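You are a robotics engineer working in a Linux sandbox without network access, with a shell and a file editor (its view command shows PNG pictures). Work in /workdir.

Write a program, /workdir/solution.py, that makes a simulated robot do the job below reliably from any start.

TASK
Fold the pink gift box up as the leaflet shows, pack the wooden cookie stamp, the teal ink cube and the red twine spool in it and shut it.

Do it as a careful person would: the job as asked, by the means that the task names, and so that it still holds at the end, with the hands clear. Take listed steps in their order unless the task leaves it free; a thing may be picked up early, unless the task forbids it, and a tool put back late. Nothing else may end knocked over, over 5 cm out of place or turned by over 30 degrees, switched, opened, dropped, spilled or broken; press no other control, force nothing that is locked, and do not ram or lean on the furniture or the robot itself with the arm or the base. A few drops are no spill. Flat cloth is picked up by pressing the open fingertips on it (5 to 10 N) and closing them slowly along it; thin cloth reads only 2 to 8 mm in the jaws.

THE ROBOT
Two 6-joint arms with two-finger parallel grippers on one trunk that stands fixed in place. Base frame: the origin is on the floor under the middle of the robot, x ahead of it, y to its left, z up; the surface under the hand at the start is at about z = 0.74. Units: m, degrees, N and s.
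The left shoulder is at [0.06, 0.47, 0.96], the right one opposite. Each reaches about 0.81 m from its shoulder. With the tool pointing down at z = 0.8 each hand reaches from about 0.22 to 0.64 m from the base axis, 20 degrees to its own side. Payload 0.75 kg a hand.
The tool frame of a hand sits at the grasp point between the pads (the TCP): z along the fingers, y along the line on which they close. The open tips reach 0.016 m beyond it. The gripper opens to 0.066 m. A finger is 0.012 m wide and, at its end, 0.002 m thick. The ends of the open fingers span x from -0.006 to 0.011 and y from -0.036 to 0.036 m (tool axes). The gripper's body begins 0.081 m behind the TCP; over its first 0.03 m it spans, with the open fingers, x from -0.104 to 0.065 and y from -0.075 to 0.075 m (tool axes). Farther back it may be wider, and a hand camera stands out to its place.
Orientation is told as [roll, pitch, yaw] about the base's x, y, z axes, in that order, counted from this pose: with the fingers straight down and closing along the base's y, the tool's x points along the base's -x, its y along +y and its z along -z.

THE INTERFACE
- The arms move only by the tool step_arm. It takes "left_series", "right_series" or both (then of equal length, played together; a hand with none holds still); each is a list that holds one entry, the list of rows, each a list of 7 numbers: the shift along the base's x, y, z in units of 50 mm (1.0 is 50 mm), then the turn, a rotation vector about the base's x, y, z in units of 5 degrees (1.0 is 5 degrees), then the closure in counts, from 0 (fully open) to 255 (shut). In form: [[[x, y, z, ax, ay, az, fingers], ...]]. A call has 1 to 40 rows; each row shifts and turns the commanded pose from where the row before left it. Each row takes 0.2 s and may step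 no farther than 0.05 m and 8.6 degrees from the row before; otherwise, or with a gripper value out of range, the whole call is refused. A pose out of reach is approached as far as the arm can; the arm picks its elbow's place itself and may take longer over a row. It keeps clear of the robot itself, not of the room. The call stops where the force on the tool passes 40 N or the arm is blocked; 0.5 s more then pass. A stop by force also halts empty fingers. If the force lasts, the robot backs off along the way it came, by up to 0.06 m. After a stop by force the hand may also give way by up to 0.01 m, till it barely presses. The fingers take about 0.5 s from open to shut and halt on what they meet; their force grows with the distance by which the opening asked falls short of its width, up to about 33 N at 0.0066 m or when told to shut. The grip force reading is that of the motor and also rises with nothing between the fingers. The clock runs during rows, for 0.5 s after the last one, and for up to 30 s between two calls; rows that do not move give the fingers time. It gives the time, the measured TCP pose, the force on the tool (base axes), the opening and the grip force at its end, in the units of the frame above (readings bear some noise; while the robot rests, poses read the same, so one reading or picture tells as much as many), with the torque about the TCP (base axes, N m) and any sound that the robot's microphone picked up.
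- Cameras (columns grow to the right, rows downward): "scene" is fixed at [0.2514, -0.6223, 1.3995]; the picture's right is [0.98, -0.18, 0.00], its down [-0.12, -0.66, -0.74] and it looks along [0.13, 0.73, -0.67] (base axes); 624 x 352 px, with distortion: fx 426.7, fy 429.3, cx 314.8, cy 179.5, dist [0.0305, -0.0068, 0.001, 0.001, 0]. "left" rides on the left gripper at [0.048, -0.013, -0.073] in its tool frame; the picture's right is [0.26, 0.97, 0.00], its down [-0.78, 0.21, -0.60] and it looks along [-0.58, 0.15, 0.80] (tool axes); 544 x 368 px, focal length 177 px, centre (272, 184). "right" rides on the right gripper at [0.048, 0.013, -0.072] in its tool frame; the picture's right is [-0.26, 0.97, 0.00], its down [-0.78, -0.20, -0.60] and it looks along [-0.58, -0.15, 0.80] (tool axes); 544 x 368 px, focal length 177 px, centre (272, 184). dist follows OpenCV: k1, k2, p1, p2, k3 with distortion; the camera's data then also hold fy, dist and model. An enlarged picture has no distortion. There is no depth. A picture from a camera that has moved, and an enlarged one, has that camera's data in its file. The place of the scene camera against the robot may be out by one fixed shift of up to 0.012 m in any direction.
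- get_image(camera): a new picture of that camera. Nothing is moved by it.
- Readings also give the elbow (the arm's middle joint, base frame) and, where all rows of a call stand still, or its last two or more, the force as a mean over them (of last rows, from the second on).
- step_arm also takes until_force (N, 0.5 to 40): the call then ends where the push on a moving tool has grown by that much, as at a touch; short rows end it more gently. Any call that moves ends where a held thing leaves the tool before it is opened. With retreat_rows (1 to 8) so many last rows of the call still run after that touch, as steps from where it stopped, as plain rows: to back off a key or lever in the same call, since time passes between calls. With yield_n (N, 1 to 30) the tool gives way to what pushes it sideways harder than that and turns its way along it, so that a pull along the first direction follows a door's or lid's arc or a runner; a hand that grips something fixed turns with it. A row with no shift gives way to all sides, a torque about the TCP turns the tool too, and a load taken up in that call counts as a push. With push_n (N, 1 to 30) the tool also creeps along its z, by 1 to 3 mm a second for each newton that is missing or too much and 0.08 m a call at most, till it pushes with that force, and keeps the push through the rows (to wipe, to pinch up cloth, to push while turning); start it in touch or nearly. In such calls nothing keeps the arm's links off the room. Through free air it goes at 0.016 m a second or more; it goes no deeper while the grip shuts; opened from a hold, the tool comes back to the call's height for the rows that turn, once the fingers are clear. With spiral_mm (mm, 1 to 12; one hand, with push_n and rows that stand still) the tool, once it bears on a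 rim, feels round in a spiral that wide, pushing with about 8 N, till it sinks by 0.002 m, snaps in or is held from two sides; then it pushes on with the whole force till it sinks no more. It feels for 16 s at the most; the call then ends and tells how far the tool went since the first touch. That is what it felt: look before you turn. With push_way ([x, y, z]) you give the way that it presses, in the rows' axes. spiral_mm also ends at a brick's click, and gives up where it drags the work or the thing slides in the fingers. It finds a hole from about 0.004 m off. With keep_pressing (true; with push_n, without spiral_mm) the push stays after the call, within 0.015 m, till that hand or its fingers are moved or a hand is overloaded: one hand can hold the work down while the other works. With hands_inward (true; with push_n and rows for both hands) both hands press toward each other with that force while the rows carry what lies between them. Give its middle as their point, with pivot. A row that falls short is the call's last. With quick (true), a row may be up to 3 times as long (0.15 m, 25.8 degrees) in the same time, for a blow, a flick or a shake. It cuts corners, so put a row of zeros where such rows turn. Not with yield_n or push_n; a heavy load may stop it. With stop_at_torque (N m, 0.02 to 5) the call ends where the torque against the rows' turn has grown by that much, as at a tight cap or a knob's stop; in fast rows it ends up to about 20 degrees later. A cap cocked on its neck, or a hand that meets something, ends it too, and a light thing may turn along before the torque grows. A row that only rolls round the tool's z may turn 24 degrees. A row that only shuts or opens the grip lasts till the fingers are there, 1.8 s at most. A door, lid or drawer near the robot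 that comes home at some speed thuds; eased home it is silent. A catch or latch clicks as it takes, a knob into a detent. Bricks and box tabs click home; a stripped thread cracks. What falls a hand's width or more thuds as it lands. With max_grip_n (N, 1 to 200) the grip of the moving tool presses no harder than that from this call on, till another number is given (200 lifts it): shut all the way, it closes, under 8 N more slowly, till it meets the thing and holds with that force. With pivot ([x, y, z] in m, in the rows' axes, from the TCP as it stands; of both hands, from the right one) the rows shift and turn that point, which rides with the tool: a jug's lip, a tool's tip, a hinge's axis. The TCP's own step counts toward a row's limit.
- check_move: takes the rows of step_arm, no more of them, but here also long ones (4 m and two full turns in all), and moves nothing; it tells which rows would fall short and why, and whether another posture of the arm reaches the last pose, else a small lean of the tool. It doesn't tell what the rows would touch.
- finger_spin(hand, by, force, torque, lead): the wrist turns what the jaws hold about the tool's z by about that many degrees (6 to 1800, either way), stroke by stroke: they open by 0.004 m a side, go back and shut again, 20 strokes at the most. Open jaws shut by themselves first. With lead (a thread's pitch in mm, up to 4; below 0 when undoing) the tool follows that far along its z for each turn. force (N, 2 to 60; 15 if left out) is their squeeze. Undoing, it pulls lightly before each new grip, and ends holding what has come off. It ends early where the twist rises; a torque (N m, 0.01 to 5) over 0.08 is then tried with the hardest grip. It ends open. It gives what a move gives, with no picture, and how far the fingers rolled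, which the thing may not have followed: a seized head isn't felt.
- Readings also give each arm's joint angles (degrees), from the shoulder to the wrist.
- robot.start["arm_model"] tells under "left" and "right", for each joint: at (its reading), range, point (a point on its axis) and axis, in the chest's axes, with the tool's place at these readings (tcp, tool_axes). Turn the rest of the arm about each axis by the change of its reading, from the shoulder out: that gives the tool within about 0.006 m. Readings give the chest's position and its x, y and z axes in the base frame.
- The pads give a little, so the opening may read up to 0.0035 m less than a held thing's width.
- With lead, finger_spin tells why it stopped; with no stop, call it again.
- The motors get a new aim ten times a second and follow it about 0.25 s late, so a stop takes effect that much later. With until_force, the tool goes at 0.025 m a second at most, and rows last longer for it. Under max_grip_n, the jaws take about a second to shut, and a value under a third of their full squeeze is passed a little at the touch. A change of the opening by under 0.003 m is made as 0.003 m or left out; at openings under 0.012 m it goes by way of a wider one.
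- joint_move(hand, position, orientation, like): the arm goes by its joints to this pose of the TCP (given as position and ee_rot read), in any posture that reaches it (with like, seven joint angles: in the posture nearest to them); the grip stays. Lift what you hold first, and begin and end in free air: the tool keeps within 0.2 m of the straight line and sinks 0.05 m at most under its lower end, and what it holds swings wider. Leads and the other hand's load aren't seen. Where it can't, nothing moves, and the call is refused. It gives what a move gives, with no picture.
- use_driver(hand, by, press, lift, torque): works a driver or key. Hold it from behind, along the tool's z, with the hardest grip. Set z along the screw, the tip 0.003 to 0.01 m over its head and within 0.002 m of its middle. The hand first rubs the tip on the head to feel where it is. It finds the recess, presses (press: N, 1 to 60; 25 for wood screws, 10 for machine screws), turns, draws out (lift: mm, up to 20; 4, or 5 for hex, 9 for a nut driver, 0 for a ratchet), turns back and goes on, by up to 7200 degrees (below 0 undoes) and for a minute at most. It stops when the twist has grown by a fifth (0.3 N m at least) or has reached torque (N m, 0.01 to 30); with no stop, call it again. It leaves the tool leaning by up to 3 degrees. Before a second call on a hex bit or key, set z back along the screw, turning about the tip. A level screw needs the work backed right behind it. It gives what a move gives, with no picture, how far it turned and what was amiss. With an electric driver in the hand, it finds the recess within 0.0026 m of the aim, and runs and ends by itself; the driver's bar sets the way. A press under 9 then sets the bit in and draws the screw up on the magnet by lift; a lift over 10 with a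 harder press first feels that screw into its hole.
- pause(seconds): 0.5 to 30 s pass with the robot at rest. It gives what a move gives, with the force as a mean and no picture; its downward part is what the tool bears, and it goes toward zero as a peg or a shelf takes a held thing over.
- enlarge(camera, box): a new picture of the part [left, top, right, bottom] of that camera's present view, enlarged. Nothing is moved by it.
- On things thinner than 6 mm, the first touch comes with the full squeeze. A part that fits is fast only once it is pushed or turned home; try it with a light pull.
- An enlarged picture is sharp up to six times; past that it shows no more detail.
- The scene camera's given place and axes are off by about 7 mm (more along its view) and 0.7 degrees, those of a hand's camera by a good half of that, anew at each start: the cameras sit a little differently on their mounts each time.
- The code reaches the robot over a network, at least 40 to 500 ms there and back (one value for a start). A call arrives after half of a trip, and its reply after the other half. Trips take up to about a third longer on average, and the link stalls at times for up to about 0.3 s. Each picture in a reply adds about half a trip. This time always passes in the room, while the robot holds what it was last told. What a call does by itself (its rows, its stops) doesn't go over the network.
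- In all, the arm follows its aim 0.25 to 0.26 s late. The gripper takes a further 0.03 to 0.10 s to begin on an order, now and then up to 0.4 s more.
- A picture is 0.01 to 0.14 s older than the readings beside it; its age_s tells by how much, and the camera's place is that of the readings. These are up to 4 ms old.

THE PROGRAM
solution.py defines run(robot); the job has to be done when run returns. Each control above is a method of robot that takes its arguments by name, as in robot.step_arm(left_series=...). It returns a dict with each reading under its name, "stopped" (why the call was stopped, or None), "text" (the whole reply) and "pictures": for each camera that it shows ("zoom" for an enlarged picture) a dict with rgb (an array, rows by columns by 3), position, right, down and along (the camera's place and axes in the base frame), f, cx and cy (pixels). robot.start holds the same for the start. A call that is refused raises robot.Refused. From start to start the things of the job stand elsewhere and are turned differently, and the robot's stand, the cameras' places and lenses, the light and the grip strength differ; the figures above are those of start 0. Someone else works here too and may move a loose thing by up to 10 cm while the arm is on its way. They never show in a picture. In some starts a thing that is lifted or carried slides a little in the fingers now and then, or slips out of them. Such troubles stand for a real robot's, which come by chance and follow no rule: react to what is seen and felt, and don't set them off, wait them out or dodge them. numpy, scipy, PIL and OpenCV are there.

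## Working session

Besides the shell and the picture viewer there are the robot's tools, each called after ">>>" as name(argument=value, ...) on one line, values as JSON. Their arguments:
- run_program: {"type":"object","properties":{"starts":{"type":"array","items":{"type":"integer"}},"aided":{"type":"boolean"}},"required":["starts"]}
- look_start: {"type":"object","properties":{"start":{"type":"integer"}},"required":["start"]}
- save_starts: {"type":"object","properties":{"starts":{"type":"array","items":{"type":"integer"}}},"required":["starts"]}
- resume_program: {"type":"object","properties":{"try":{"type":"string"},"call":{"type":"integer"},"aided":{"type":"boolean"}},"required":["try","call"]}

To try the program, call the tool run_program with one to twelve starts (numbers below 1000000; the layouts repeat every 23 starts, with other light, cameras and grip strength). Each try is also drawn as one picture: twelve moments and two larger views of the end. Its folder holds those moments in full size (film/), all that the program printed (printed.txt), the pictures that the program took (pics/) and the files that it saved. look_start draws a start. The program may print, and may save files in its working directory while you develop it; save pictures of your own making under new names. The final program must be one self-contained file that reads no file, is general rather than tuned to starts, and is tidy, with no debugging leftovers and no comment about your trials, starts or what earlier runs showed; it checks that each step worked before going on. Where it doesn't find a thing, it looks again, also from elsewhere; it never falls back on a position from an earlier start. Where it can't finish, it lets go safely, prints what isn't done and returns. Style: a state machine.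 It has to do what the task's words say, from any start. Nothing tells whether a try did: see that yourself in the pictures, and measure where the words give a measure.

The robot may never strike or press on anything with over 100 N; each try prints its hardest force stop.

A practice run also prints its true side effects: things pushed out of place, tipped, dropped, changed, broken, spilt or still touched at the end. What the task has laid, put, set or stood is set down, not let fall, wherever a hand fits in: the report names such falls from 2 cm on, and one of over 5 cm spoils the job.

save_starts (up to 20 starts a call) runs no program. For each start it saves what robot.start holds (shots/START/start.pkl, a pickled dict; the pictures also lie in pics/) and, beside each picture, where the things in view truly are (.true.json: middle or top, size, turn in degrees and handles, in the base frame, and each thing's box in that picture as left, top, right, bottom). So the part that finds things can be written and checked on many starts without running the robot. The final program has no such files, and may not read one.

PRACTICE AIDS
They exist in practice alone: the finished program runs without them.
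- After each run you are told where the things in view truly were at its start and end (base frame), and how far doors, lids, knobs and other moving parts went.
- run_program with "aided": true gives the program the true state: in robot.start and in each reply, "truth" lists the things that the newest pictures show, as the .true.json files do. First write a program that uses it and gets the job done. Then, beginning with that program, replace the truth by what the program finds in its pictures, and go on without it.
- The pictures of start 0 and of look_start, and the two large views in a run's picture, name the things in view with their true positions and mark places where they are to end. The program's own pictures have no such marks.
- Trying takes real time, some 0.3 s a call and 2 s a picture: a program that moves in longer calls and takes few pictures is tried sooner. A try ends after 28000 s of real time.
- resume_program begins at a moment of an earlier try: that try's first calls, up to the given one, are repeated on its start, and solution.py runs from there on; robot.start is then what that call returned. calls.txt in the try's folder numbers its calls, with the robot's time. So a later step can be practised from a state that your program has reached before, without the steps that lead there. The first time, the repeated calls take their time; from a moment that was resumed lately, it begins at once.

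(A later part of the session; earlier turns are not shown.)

```bash
cd /workdir; ls; ls runs | tail -5; wc -l src/* dev/*.py
```

```text
ckpt
dev
pics
runs
shots
solution.py
src
start0
tmp
044_start16
045_start16
046_start16
047_start16
048_start16
   85 src/a_geometry.py
  159 src/b_arm.py
  115 src/c_blank.py
  116 src/d_vision.py
  218 src/e_motion.py
  379 src/f_moves.py
    7 dev/at.py
    8 dev/calls.py
   14 dev/contact.py
   34 dev/dry.py
  154 dev/dv.py
   86 dev/geo.py
   84 dev/lab.py
    7 dev/parts.py
    7 dev/show.py
   41 dev/stations.py
   44 dev/vis0.py
 1558 total
```

```bash
cd /workdir; cat src/a_geometry.py src/b_arm.py src/c_blank.py
```

```text
import re
import time
from itertools import product
from typing import NamedTuple

import cv2
import numpy as np
from scipy.ndimage import map_coordinates
from scipy.spatial.distance import cdist
from scipy.spatial.transform import Rotation

MM = 0.001
TABLE = 0.74
CARD = 0.003
SIDES = ("left", "right")
X, Y, Z = np.eye(3)
DOWN = np.diag([-1.0, 1.0, -1.0])          # tool axes with the fingers straight down
TIP = np.array([0.0025, 0.0, 0.016])       # middle of the fingertips in the tool frame
OPEN_GAP = 0.066
STAND = (0.15, 0.83)                       # front edge and top of the plate that the arms stand on
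GUARD = 0.022                              # the arms refuse to come nearer to it


def unit(v):
    v = np.asarray(v, float)
    return v / np.linalg.norm(v)


def cross(a, b):
    a, b = np.asarray(a, float), np.asarray(b, float)
    return a[..., [1, 2, 0]] * b[..., [2, 0, 1]] - a[..., [2, 0, 1]] * b[..., [1, 2, 0]]


def rotation(v):
    """Matrix of a rotation vector."""
    x, y, z = v
    angle = (x * x + y * y + z * z) ** 0.5
    if angle < 1e-12:
        return np.eye(3)
    k = np.array([[0, -z, y], [z, 0, -x], [-y, x, 0]]) / angle
    return np.eye(3) + np.sin(angle) * k + (1 - np.cos(angle)) * k @ k


def turn(axis, degrees):
    return rotation(np.asarray(axis, float) * np.radians(degrees))


def rotvec(matrix):
    return Rotation.from_matrix(matrix).as_rotvec()


def frame(position=(0, 0, 0), axes=None):
    t = np.eye(4)
    t[:3, 3] = position
    if axes is not None:
        t[:3, :3] = axes
    return t


def apply(t, points):
    return np.asarray(points, float) @ t[:3, :3].T + t[:3, 3]


def inverse(t):
    return frame(-t[:3, :3].T @ t[:3, 3], t[:3, :3].T)


def blend(a, b, share):
    step = rotvec(b[:3, :3] @ a[:3, :3].T)
    return frame(a[:3, 3] + share * (b[:3, 3] - a[:3, 3]), rotation(share * step) @ a[:3, :3])


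def apart(a, b):
    """Distance (m) and angle (degrees) between two frames."""
    cosine = (np.trace(a[:3, :3].T @ b[:3, :3]) - 1) / 2
    return np.linalg.norm(a[:3, 3] - b[:3, 3]), np.degrees(np.arccos(np.clip(cosine, -1, 1)))


def tool_axes(along, closing):
    """Tool axes with the fingers pointing along one direction and closing near another."""
    z = unit(along)
    y = unit(closing - np.dot(closing, z) * z)
    return np.column_stack([cross(y, z), y, z])


def discomfort(margins):
    """Cost of margins that are ample at 1 and used up at 0."""
    return float((np.maximum(1 - np.array(margins), 0) ** 2).sum())


class Chain:
    """Kinematics of one arm, up to the middle of its fingertips."""

    JOINTS = [0, 1, 3, 4, 5, 6]

    def __init__(self, start, side):
        model = start["arm_model"][side]
        chest = np.array(start["chest position"])
        self.rest = np.radians(model["at"])[self.JOINTS]
        self.limits = np.radians(model["range"])[self.JOINTS]
        self.points = np.array(model["point"])[self.JOINTS] + chest
        self.axes = np.array([unit(model["axis"][j]) for j in self.JOINTS])
        axes = Rotation.from_matrix(np.array(model["tool_axes"]).T).as_matrix()
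        self.tip = frame(np.array(model["tcp"]) + chest, axes) @ frame(TIP)
        self.upright = self.links(np.zeros(6))

    def links(self, q):
        """Tip frame, and each joint's point and axis."""
        r, t = np.eye(3), np.zeros(3)
        points, axes = np.empty((6, 3)), np.empty((6, 3))
        for j in range(6):
            points[j], axes[j] = r @ self.points[j] + t, r @ self.axes[j]
            r = r @ rotation(self.axes[j] * (q[j] - self.rest[j]))
            t = points[j] - r @ self.points[j]
        return frame(t, r) @ self.tip, points, axes

    def forward(self, q):
        return self.links(q)[0]

    def jacobian(self, q):
        pose, points, axes = self.links(q)
        return pose, np.vstack([cross(axes, pose[:3, 3] - points).T, axes.T])

    def droop(self, q):
        """How far the arm's own weight pulls each joint past its command."""
        pose, points, axes = self.links(q)
        weights = [(1, 0.79, 0.3 * points[1] + 0.7 * points[2]), (2, 0.32, (points[2] + points[3]) / 2),
                   (3, 0.41, (points[3] + points[4]) / 2), (4, 0.12, points[4]),
                   (5, 0.6, apply(pose, [-0.015, 0, -0.115]))]
        torque = sum(cross(at - points, -9.81 * mass * Z) * (np.arange(6) <= last)[:, None]
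                     for last, mass, at in weights)
        return (torque * axes).sum(1) * np.radians([0, 0.145, 0.19, 0.8, 0.8, 0])

    def solve(self, goal, q):
        """Joint angles nearest to q for a tip frame, and what is still missing (m)."""
        weights = np.array([1, 1, 1, 0.3, 0.3, 0.3])
        for _ in range(40):
            pose, jac = self.jacobian(q)
            miss = np.r_[goal[:3, 3] - pose[:3, 3], rotvec(goal[:3, :3] @ pose[:3, :3].T)] * weights
            if np.abs(miss).max() < 5e-6:
                break
            jac = jac * weights[:, None]
            step = np.linalg.solve(jac.T @ jac + 1e-5 * np.eye(6), jac.T @ miss)
            q = np.clip(q + step * min(1, 0.4 / np.abs(step).max()), *self.limits.T)
        return q, np.linalg.norm(miss)

    def postures(self, poses):
        """Joint angles along some tip frames, and how badly the arm likes them (0 at best, 1 and more at a limit)."""
        poses = np.array(poses)
        tip, points, axes = self.upright
        upper, fore = points[2] - points[1], points[4] - points[2]
        a, b = np.linalg.norm(upper), np.linalg.norm(fore)
        reach = (poses @ np.r_[apply(inverse(tip), points[4]), 1])[:, :3] - points[1]
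        d = np.linalg.norm(reach, axis=1)
        swing, slope = np.arctan2(reach[:, 1], reach[:, 0]), np.arccos(reach[:, 2] / d)
        shoulder = slope - np.arccos(np.clip((a * a + d * d - b * b) / (2 * a * d), -1, 1))
        forearm = slope + np.arccos(np.clip((b * b + d * d - a * a) / (2 * b * d), -1, 1))
        shoulder -= np.arctan2(upper[0], upper[2])
        wrist = Rotation.from_euler("ZY", np.c_[swing, forearm]).inv() * Rotation.from_matrix(
            poses[:, :3, :3] @ tip[:3, :3].T)
        q = np.c_[swing, shoulder, forearm - shoulder, wrist.as_euler("ZYZ")]
        options = []
        for flip in (0, 1):
            option = q * [1, 1, 1, 1, 1 - 2 * flip, 1] + flip * np.pi * np.array([0, 0, 0, 1, 0, 1])
            rolls = np.unwrap(option[:, [3, 5]], axis=0)
            option[:, [3, 5]] = rolls - 2 * np.pi * np.round((rolls.max(0) + rolls.min(0)) / (4 * np.pi))
            option *= axes.sum(1).round()
            slack = np.degrees(np.minimum(option - self.limits[:, 0], self.limits[:, 1] - option)).min()
            whirl = np.degrees(np.abs(np.diff(option[:, 3]))).max(initial=0)
            ease = [(0.6 - d.max()) / 0.09, (d.min() - 0.17) / 0.08, slack / 15, 1.4 - whirl / 50,
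                    0.3 + np.degrees(np.abs(option[:, 4])).min() / 30]
            options.append((discomfort(ease) + 0.01 * np.abs(option[:, 3]).mean(), option))
        return min(options, key=lambda pair: pair[0])


class Arm:
    """One arm: its calibration, its commanded pose and the play of its joints."""

    FRICTION = np.radians([0.2, 0.58, 0.45, 0.15, 0.1, 0.22])
    STIFFNESS = np.array([100, 390, 300, 60, 70, 20])

    def __init__(self, start, side):
        self.side = side
        self.chain = Chain(start, side)
        self.offset = np.zeros(6)              # true joint angles less the readings
        self.mount = np.zeros(6)               # shift and turn of the camera on its mount
        self.read(start)
        self.command = frame(self.chain.forward(self.q - self.chain.droop(self.q))[:3, 3], DOWN)
        self.sag = np.zeros(6)                 # lead of the command that the model misses
        self.sense = np.zeros(6)               # which way each joint last went
        self.aim = self.q + self.offset
        self.strain = np.zeros(6)
        self.push = np.zeros(3)
        self.grip = 0

    def read(self, reply):
        angles = Rotation.from_euler("xyz", reply[self.side + "_ee_rot"], degrees=True)
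        self.reading = frame(reply[self.side + "_position"], angles.as_matrix() @ DOWN) @ frame(TIP)
        coarse = np.radians(reply[self.side + "_joint angles"])[Chain.JOINTS]
        pose, jac = self.chain.jacobian(coarse)
        miss = self.reading[:3, 3] - pose[:3, 3]
        self.q = coarse + jac[:3].T @ np.linalg.solve(jac[:3] @ jac[:3].T + 1e-4 * np.eye(3), miss)
        self.gap = reply[self.side + "_finger_gap"]
        self.force = np.array(reply[self.side + "_ft_force"])

    @property
    def rest_pose(self):
        return frame([0.3, 0.4 if self.side == "left" else -0.3, 0.98], DOWN)

    @property
    def pose(self):
        """Where the fingertips truly are."""
        return self.chain.forward(self.q + self.offset)

    @property
    def target(self):
        """Where the fingertips were last sent."""
        return self.chain.forward(self.aim)

    def row(self, aim, grip, push):
        """The step_arm row for these true joint angles, this closure and this force on the work."""
        strain = self.chain.jacobian(aim)[1][:3].T @ push / self.STIFFNESS
        moved = aim + strain - self.aim - self.strain
        self.sense = np.clip(self.sense + moved / np.radians(0.06), -1, 1)
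        self.aim, self.strain, self.grip, self.push = aim, strain, grip, push
        lead = self.sag + strain + self.sense * self.FRICTION - self.chain.droop(aim)
        goal = self.chain.forward(aim - self.offset + lead)
        old, new = self.command @ frame(-TIP), goal @ frame(-TIP)
        self.command = goal
        shift = (new[:3, 3] - old[:3, 3]) / 0.05
        spin = np.degrees(rotvec(new[:3, :3] @ old[:3, :3].T)) / 5
        return [float(v) for v in np.r_[shift, spin]] + [int(round(grip))]

    def learn_sag(self, share):
        """After a move through free air, take up what the joints still lack."""
        self.sag = np.clip(self.sag + share * (self.aim - self.offset - self.q), -0.015, 0.015)

    def restart(self):
        """After a stop the command is the pose of that moment, from which the arm has sunk a little."""
        self.command = self.chain.forward(self.q - 0.45 * self.chain.droop(self.q))
        self.aim = self.q + self.offset
        self.sense, self.strain, self.push = np.zeros(6), np.zeros(6), np.zeros(3)


def mirrored(half):
    return half + [(x, -y) for x, y in half[::-1] if y != 0]


HALF_OUTLINE = [
    (-111.8, 0), (-113.1, 5), (-116.8, 8.6), (-121.7, 9.8), (-121.7, 90), (-119.5, 90), (-118.2, 120),
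    (-104, 145), (-66.3, 145), (-61.5, 140.5), (-61, 93), (-59.5, 95), (-59.8, 157.5), (-56, 157.5),
    (-53.3, 224), (-42.5, 224), (-40, 226.6), (-22, 226.6), (-19.5, 224), (19.5, 224), (22, 226.6),
    (40, 226.6), (42.5, 224), (53.3, 224), (56, 157.5), (59.8, 157.5), (59.5, 95), (61, 93),
    (61.5, 140.5), (66.3, 145), (104, 145), (118.2, 120), (119.5, 92), (122, 90), (124.5, 84),
    (126.5, 93), (130, 100.8), (140.4, 113.6), (154.3, 125.3), (172.5, 137), (211, 137), (230, 84),
    (238, 84), (238, 78.7), (272, 78.7), (282, 77), (290, 71), (294, 63), (295, 55), (295, 0)]
OUTLINE = np.array(mirrored(HALF_OUTLINE)) * MM


def outline_samples(step=0.005):
    """Points along the flat blank's top edge, with their outward normals."""
    points, normals = [], []
    for a, b in zip(OUTLINE, np.roll(OUTLINE, -1, 0)):
        length = np.linalg.norm(b - a)
        in_slit = max(abs(abs(a[0]) - 0.0605), abs(abs(b[0]) - 0.0605)) < 0.002
        if length < step or in_slit:
            continue
        count = int(length / step)
        for share in (np.arange(count) + 0.5) / count:
            points.append([*(a + share * (b - a)), CARD])
            normals.append([(a - b)[1] / length, (b - a)[0] / length, 0])
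    return np.array(points), np.array(normals)


EDGE_POINTS, EDGE_NORMALS = outline_samples()


def lying(x, y, yaw):
    """Frame of a thing that lies on the table."""
    return frame([x, y, TABLE], rotation([0, 0, yaw]))




def side_panels(side, s):
    """The panels on one side of the blank: parent, a point of the crease, outward heading, corners."""
    ear = [(61, 90), (61.5, 140.5), (66.3, 145), (104, 145), (118.2, 120), (119.5, 90)]
    wing = [(124.5, 82.5), (126.5, 93), (130, 100.8), (140.4, 113.6), (154.3, 125.3), (172.5, 137),
            (211, 137), (230, 82.5)]
    panels = {
        "front ear": ("front", (-90, 90), [(-x, y) for x, y in ear]),
        "back ear": ("back", (90, 90), ear),
        "outer": ("base", (0, 93.3), [(-59.7, 93.3), (-59.7, 156.4), (59.7, 156.4), (59.7, 93.3)]),
        "top": (side + " outer", (0, 156.4), [(-56, 156.4), (-56, 163), (56, 163), (56, 156.4)]),
        "inner": (side + " top", (0, 163), [(-56, 163), (-53.3, 224), (53.3, 224), (56, 163)]),
        "wing": ("lid", (180, 82.5), wing)}
    return {f"{side} {name}": (parent, (x, s * y), 90 * s, [(u, s * v) for u, v in corners])
            for name, (parent, (x, y), corners) in panels.items()}


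PANELS = {
    "base": (None, (0, 0), 0, mirrored([(-59, 93.3), (59, 93.3)])),
    "front": ("base", (-59, 0), 180, mirrored([(-121.7, 90), (-59, 90)])),
    "back": ("base", (59, 0), 0, mirrored([(59, 90), (122, 90)])),
    "lid": ("back", (122, 0), 0, mirrored([(122, 82.5), (237, 82.5)])),
    "tuck": ("lid", (237, 0), 0, mirrored([(237, 78.7)] + HALF_OUTLINE[-6:-1])),
    **side_panels("left", 1), **side_panels("right", -1)}


def borders(corners):
    """Outward normals and distances of a convex panel's edges."""
    corners = np.array(corners) * MM
    normals = (np.roll(corners, -1, 0) - corners)[:, ::-1] * [1, -1]
    normals /= np.linalg.norm(normals, axis=1, keepdims=True)
    normals *= np.sign(((corners - corners.mean(0)) * normals).sum(1))[:, None]
    return normals, (corners * normals).sum(1)


BORDERS = {name: borders(panel[3]) for name, panel in PANELS.items()}


class Carton:
    """The box as far as it is folded: its place on the table and the angle of every crease."""

    def __init__(self, place, angles=None):
        self.place = np.array(place, float)
        self.angles = {name: 0.0 for name in PANELS} | (angles or {})
        self.frames = {}

    def bent(self, angles):
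        return Carton(self.place, self.angles | angles)

    @property
    def base(self):
        return lying(*self.place)

    def crease(self, name):
        """Frame on a panel's crease, fixed to its parent: x outward, z to the inside of the fold."""
        parent, (x, y), heading, _ = PANELS[name]
        return self.panel(parent) @ frame([x * MM, y * MM, 0], turn(Z, heading))

    def flap(self, name):
        """The crease's frame, turned with the panel."""
        return self.crease(name) @ frame(axes=turn(Y, -self.angles[name]))

    def panel(self, name):
        """Frame that takes a panel's points from the middle plane of the flat blank to their place."""
        parent, (x, y), heading, _ = PANELS[name]
        if parent is None:
            return self.base @ frame([0, 0, CARD / 2])
        if name not in self.frames:
            self.frames[name] = self.flap(name) @ inverse(frame([x * MM, y * MM, 0], turn(Z, heading)))
        return self.frames[name]

    def beside(self, name, points):
        """How far points lie beyond a panel's border, and how far to the inside of its middle plane."""
        local = apply(inverse(self.panel(name)), points)
        normals, distances = BORDERS[name]
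        return (local[..., :2] @ normals.T - distances).max(-1), local[..., 2]
```

```bash
cd /workdir; cat src/d_vision.py src/e_motion.py
```

```text
class View:
    """A picture with its camera; a hand's view keeps the arm's reading for later correction."""

    def __init__(self, picture, arm=None):
        self.rgb = picture["rgb"].astype(np.float32)
        self.focal = np.array([picture["f"], picture.get("fy", picture["f"])])
        self.centre = np.array([picture["cx"], picture["cy"]]) - 0.5
        self.dist = picture.get("dist", np.zeros(5))
        axes = np.column_stack([picture["right"], picture["down"], picture["along"]])
        self.given = frame(picture["position"], Rotation.from_matrix(axes).as_matrix())
        self.pose = self.given
        self.arm = arm
        if arm:
            self.q, self.gap = arm.q.copy(), arm.gap
            self.seat = inverse(arm.chain.forward(self.q)) @ self.given
            self.pose = self.corrected(arm.offset, arm.mount)

    def corrected(self, offset, mount):
        seat = frame(self.seat[:3, 3] + mount[:3], rotation(mount[3:]) @ self.seat[:3, :3])
        return self.arm.chain.forward(self.q + offset) @ seat

    def project(self, points, pose=None):
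        """Pixels and depths of points in the base frame."""
        pose = self.pose if pose is None else pose
        local = (points - pose[:3, 3]) @ pose[:3, :3]
        flat = local[..., :2] / np.maximum(local[..., 2:], 1e-3)
        r2 = np.minimum((flat ** 2).sum(-1, keepdims=True), 2.0)
        flat = flat * (1 + self.dist[0] * r2 + self.dist[1] * r2 ** 2)
        return self.centre + self.focal * flat, local[..., 2]

    def sample(self, image, pixels):
        return map_coordinates(image, [pixels[..., 1], pixels[..., 0]], order=1, cval=np.nan)


def find_outline(view, pose, box, reach):
    """Where the flat blank's edge shows within reach pixels of where it is expected."""
    points, normals = apply(box, EDGE_POINTS), EDGE_NORMALS @ box[:3, :3].T
    pixels, depth = view.project(points, pose)
    along = view.project(points + 1e-4 * cross(Z, normals), pose)[0] - pixels
    out = np.column_stack([along[:, 1], -along[:, 0]])
    out /= np.linalg.norm(out, axis=1, keepdims=True) + 1e-12
    out *= np.sign(((view.project(points + 1e-4 * normals, pose)[0] - pixels) * out).sum(1))[:, None]
    steps = np.arange(-reach - 3, reach + 3.01, 0.5)
    line = pixels[:, None] + out[:, None] * steps[:, None]
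    pink = view.sample(view.rgb[..., 0] - view.rgb[..., 1], line)
    red = view.sample(view.rgb[..., 0], line)
    at = np.nan_to_num(pink[:, 4:-8] - pink[:, 8:-4]).argmax(1) + 6
    rows = np.arange(len(points))[:, None]
    window = pink[rows, at[:, None] + np.arange(-5, 6)]
    inner, outer = window[:, :1], window[:, -1:]
    shift = steps[at] + (np.clip((window - outer) / (inner - outer + 1e-6), -0.1, 1.1).sum(1) - 5.5) / 2
    lit = np.minimum(red[rows[:, 0], at + 6], red[rows[:, 0], at - 5]) > 0.6 * np.nanmax(red, initial=1) * 0.8
    good = (depth > 0.02) & ((inner - outer)[:, 0] > 20) & lit & np.isfinite(shift)
    return np.flatnonzero(good), (pixels + out * shift[:, None])[good], out[good]


def robust_fit(residuals, start, spread, scale, rounds=6, prior=None):
    """Gauss-Newton with outlier weights and a prior of the given spread."""
    x = np.array(start, float)
    prior = x.copy() if prior is None else prior
    for _ in range(rounds):
        miss = residuals(x)
        jac = np.column_stack([(residuals(x + 1e-5 * e) - miss) / 1e-5 for e in np.eye(len(x))])
        weight = 1 / (1 + (miss / scale) ** 2) / scale ** 2
        normal = jac.T @ (jac * weight[:, None]) + np.diag(1 / spread ** 2)
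        x -= np.linalg.solve(normal, jac.T @ (weight * miss) + (x - prior) / spread ** 2)
    return x


def lock_on(view, box):
    """Edge matches of one view, found by letting its camera drift toward the blank."""
    x = np.zeros(6)

    def pose(x):
        return frame(view.pose[:3, 3] + x[:3], rotation(x[3:]) @ view.pose[:3, :3])

    for reach in (24, 14, 7, 3):
        index, pixels, out = find_outline(view, pose(x), box, reach)
        if len(index) < 25:
            return None
        points = apply(box, EDGE_POINTS[index])

        def misses(x):
            return ((view.project(points, pose(x))[0] - pixels) * out).sum(1)

        x = robust_fit(misses, x, np.r_[[0.004] * 3, [0.03] * 3], max(0.5, reach / 4), 4, np.zeros(6))
    return (index, pixels, out) if np.median(np.abs(misses(x))) < 0.5 else None


def calibrate(arms, views, place):
    """Fit joint offsets, camera mounts and the blank's place to views of the flat blank."""
    found = [(view, lock_on(view, lying(*place))) for view in views]
    found = [(view, match) for view, match in found if match]
    slot = {arm.side: 3 + 13 * k for k, arm in enumerate(arms)}
    x = np.concatenate([place] + [np.r_[arm.offset, arm.mount, 0] for arm in arms])
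    prior = np.r_[place, np.zeros(13 * len(arms))]
    per_arm = np.r_[np.radians([0.5, 0.5, 0.5, 2, 2, 2]), [0.004] * 3, np.radians([0.4] * 3), 0.5]
    spread = np.concatenate([[0.05, 0.05, 0.2]] + [per_arm] * len(arms))

    def misses(x):
        box, parts = lying(*x[:3]), []
        for view, (index, pixels, out) in found:
            own = x[slot[view.arm.side]:]
            seen = view.project(apply(box, EDGE_POINTS[index]), view.corrected(own[:6], own[6:12]))[0]
            parts.append(((seen - pixels) * out).sum(1) + own[12])
        return np.concatenate(parts)

    for scale in (8, 2, 0.8):
        x = robust_fit(misses, x, spread, scale, 3, prior)
    for arm in arms:
        own = x[slot[arm.side]:]
        arm.aim = arm.aim + own[:6] - arm.offset
        arm.offset, arm.mount = own[:6].copy(), own[6:12].copy()
    return x[:3], np.median(np.abs(misses(x))), [view for view, _ in found]


class Trouble(Exception):
    """A step did not work."""


class Stance(NamedTuple):
    """Where a hand's fingertips are to be, its opening, and the force that it puts on the work."""
    pose: np.ndarray
    gap: float
    push: np.ndarray = np.zeros(3)


class Course(list):
    """Stances in their order, with the stages that they make up as attributes."""

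    def __init__(self, **stages):
        super().__init__(stance for stage in stages.values() for stance in stage)
        vars(self).update(stages)


def closure(gap):
    return 255 * (1 - np.clip(gap / OPEN_GAP, 0, 1))


def finger_size(depth):
    """Half the width, and the thickness, of a finger so many millimetres from its end."""
    return 6 + 24 * min(depth / 52, 1), 2 + 25 * min(depth / 52, 1)


def hand_balls():
    """Balls that fill a shut hand: centre in the tip frame, radius, and the way in which they open."""
    balls = []
    for depth, s, k in product((10, 20, 32, 46, 64, 84), (1, -1), (-1, 0, 1)):
        width, thickness = finger_size(depth)
        balls.append((k * (width - thickness / 2), s * thickness / 2, -depth, thickness / 2, s))
    balls += [(x, y, -114, 18, 0) for x, y in product((-15, 11), (-59, -30, 0, 30, 59))]
    balls += [(x, y, z, 16, 0) for x, y, z in product((-91, -65), (-10, 10), (-112, -135))]
    balls += [(47, y, -108, 17, 0) for y in (-14, 14)] + [(0, 0, z, 36, 0) for z in (-150, -185, -216)]
    return np.array(balls) * [MM, MM, MM, MM, 0.5]


HAND_BALLS = hand_balls()
ARM_RADII = np.r_[HAND_BALLS[:, 3], [0.033] * 5]


def arm_balls(arm, q, gap):
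    pose, joints, _ = arm.chain.links(q)
    forearm = joints[4] + np.linspace(0.15, 0.9, 5)[:, None] * (joints[2] - joints[4])
    return np.vstack([apply(pose, HAND_BALLS[:, :3] + gap * HAND_BALLS[:, 4:] * Y), forearm])


def room_left(centres, carton, touched=()):
    """Distance of points from the box's panels, but for those to be touched."""
    room = np.ones(centres.shape[:-1])
    for name in PANELS if carton else ():
        if name not in touched:
            beyond, height = carton.beside(name, centres)
            room = np.minimum(room, np.hypot(np.maximum(beyond, 0), height) - CARD / 2)
    return room


class Body:
    """Both arms and the cameras."""

    def __init__(self, robot):
        self.robot = robot
        self.arms = {side: Arm(robot.start, side) for side in SIDES}
        self.left, self.right = self.arms["left"], self.arms["right"]
        self.clicks = 0
        self.blocks = []                       # frames and half sizes of the things to keep clear of

    def call(self, name, **arguments):
        reply = getattr(self.robot, name)(**arguments)
        self.clicks += str(reply.get("heard")).count("click")
        if "left_position" in reply:
            for arm in self.arms.values():
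                arm.read(reply)
        return reply

    def look(self, camera):
        return View(self.call("get_image", camera=camera)["pictures"][camera], self.arms.get(camera))

    def trace(self, courses, speed):
        """Joint angles, closure and force for each row and arm, on straight lines through the stances."""
        paths = {arm: [] for arm in courses}
        last = {arm: Stance(arm.target, OPEN_GAP * (1 - arm.grip / 255), arm.push) for arm in courses}
        for stances in zip(*courses.values()):
            count = 1
            for arm, new in zip(courses, stances):
                distance, angle = apart(last[arm].pose, new.pose)
                count = max(count, distance / (0.2 * speed), angle / 6.5, abs(new.gap - last[arm].gap) / 0.022)
            count = int(np.ceil(count - 1e-6))
            for arm, new in zip(courses, stances):
                old, q = last[arm], paths[arm][-1][0] if paths[arm] else arm.aim
                for share in np.arange(1, count + 1) / count:
                    q, miss = arm.chain.solve(blend(old.pose, new.pose, share), q)
                    if miss > 0.002:
                        raise Trouble(f"the {arm.side} hand does not reach {np.round(new.pose[:3, 3], 3)}")
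                    gap, push = old.gap + share * (new.gap - old.gap), old.push + share * (new.push - old.push)
                    paths[arm].append((q, closure(gap), push))
                last[arm] = new
        return paths

    def play(self, paths, carrying=False, **options):
        """Run joint paths, given by arm; tells why it was stopped, if it was.
        A flap that leaves the fingers is no reason to stop, a carried thing is."""
        first, length = 0, max(len(path) for path in paths.values())
        while first < length:
            rows = range(first, min(first + 40, length))
            series = {arm.side + "_series": [[arm.row(*path[min(k, len(path) - 1)]) for k in rows]]
                      for arm, path in paths.items()}
            stopped = self.call("step_arm", **series, **options)["stopped"]
            first = rows.stop
            if stopped:
                for arm in paths:
                    arm.restart()
                if carrying or "left the tool" not in stopped:
                    return stopped
                first = rows.start + max(int(re.search(r"row (\d+)|$", stopped)[1] or 0) - 1, 1)
        return None

    def go(self, courses, speed, **options):
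        return self.play(self.trace(courses, speed), **options)

    def move(self, arm, poses, speed=0.1, gap=None, push=(0, 0, 0), **options):
        gap = OPEN_GAP * (1 - arm.grip / 255) if gap is None else gap
        return self.go({arm: [Stance(pose, gap, np.array(push, float)) for pose in poses]}, speed, **options)

    def other(self, arm):
        return self.left if arm is self.right else self.right

    def clearances(self, arm, path, gaps, carton, touched=()):
        """For each set of joint angles, the room around the arm; the fingertips may come down to the table."""
        other = self.other(arm)
        centres = np.array([arm_balls(arm, q, gap) for q, gap in zip(path, gaps)])
        between = cdist(centres.reshape(-1, 3), arm_balls(other, other.aim, other.gap)) - ARM_RADII
        between = between.min(1).reshape(len(path), -1) - 0.012
        over_table = np.where(ARM_RADII > 0.01, centres[..., 2] - TABLE, 1)
        as_read = np.array([arm_balls(arm, q - arm.offset, OPEN_GAP) for q in path])
        stand = np.maximum(as_read[..., 0] - STAND[0], as_read[..., 2] - STAND[1]) - GUARD
        blocks = [(np.abs(apply(inverse(place), centres)) - half).max(-1) for place, half in self.blocks]
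        rooms = [room_left(centres, carton, touched), between, over_table, stand, *blocks]
        return (np.minimum.reduce(rooms) - ARM_RADII).min(1)

    def choose(self, arm, courses, carton, touched=(), still=None):
        """Of some courses, the one that leaves the arm most at ease, and its first joint angles.
        The box lies still for so many stances."""
        rated = sorted(((*arm.chain.postures([s.pose for s in course]), course) for course in courses),
                       key=lambda entry: entry[0])
        best = (np.inf, None, None)
        for cost, path, course in rated:
            if cost >= best[0]:
                break
            room = self.clearances(arm, path, [s.gap for s in course], carton, touched)[:still].min()
            best = min(best, (cost + discomfort([room / 0.01]), path[0], course), key=lambda entry: entry[0])
        self.cost = best[0]
        return best[2], arm.chain.solve(best[2][0].pose, best[1])[0]

    def route(self, arm, goal, gap, carton):
        """Joint angles, one set a row, of a way through free air to the goal's joint angles."""
        def lifted(q, height):
            here = arm.chain.forward(q)
            return arm.chain.solve(frame(height * Z) @ here @ frame([0, 0, -height / 3]), q)[0]

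        def rows(corners):
            path = [corners[0]]
            for a, b in zip(corners, corners[1:]):
                frames = [arm.chain.forward(a + s * (b - a)) for s in np.linspace(0, 1, 7)]
                distance, angle = 6 * np.max([apart(*pair) for pair in zip(frames, frames[1:])], 0)
                count = int(np.ceil(max(distance / 0.035, angle / 7, np.degrees(np.abs(b - a).max()) / 10)))
                path += [a + (b - a) * (k + 1) / count for k in range(count)]
            return path

        rest = arm.chain.postures([arm.rest_pose])[1][0]
        heights = sorted(product((0, 0.06, 0.14), repeat=2), key=sum)
        best = (-1, None)
        for via, (first, last) in product(([], [rest]), heights):
            path = rows([arm.aim, lifted(arm.aim, first), *via, lifted(goal, last), goal]) + [goal]
            room = self.clearances(arm, path, [gap] * len(path), carton)
            above = [apply(arm.chain.forward(q), [0, 0, 0])[2] - TABLE for q in path]
            room = np.minimum(room, above)
            best = max(best, (room.min() - min(0.015, room[0], room[-1]), path), key=lambda pair: pair[0])
            if best[0] > -0.002:
                break
        return best[1][1:]

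    def travel(self, arm, courses, carton, touched=(), still=None):
        """Go through free air to the beginning of the best of some courses, and give that course."""
        course, goal = self.choose(arm, courses, carton, touched, still)
        if apart(arm.chain.forward(goal), course[0].pose)[0] > 0.002:
            raise Trouble(f"the {arm.side} hand does not reach {np.round(course[0].pose[:3, 3], 3)}")
        path = self.route(arm, goal, max(course[0].gap, arm.gap), carton)
        if self.play({arm: [(q, closure(course[0].gap), np.zeros(3)) for q in path]}):
            raise Trouble(f"the {arm.side} hand was stopped on its way")
        return course

    def park(self, arm, carton):
        self.travel(arm, [[Stance(arm.rest_pose, OPEN_GAP)]], carton)

    def press(self, arm, force, rows=3):
        """Bear on whatever the fingertips touch with this force."""
        shares = np.arange(1, rows + 1) / rows
        return self.play({arm: [(arm.aim, arm.grip, arm.push + s * (force - arm.push)) for s in shares]})

    def squeeze(self, arm, gap, rows=4, **options):
        """Open or shut the fingers where the hand is."""
        return self.play({arm: [(arm.aim, closure(gap), arm.push)] * rows}, **options)

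    def settle(self, arm, within=0.0008, tries=3):
        """In free air, close in on the last target."""
        for _ in range(tries):
            if not within < apart(arm.pose, arm.target)[0] < 0.012:
                break
            lack = arm.aim - arm.offset - arm.q
            arm.learn_sag(0.7)
            arm.sense = np.where(np.abs(lack) > np.radians(0.12), np.sign(lack), arm.sense)
            self.play({arm: [(arm.aim, arm.grip, arm.push)] * 2})
```

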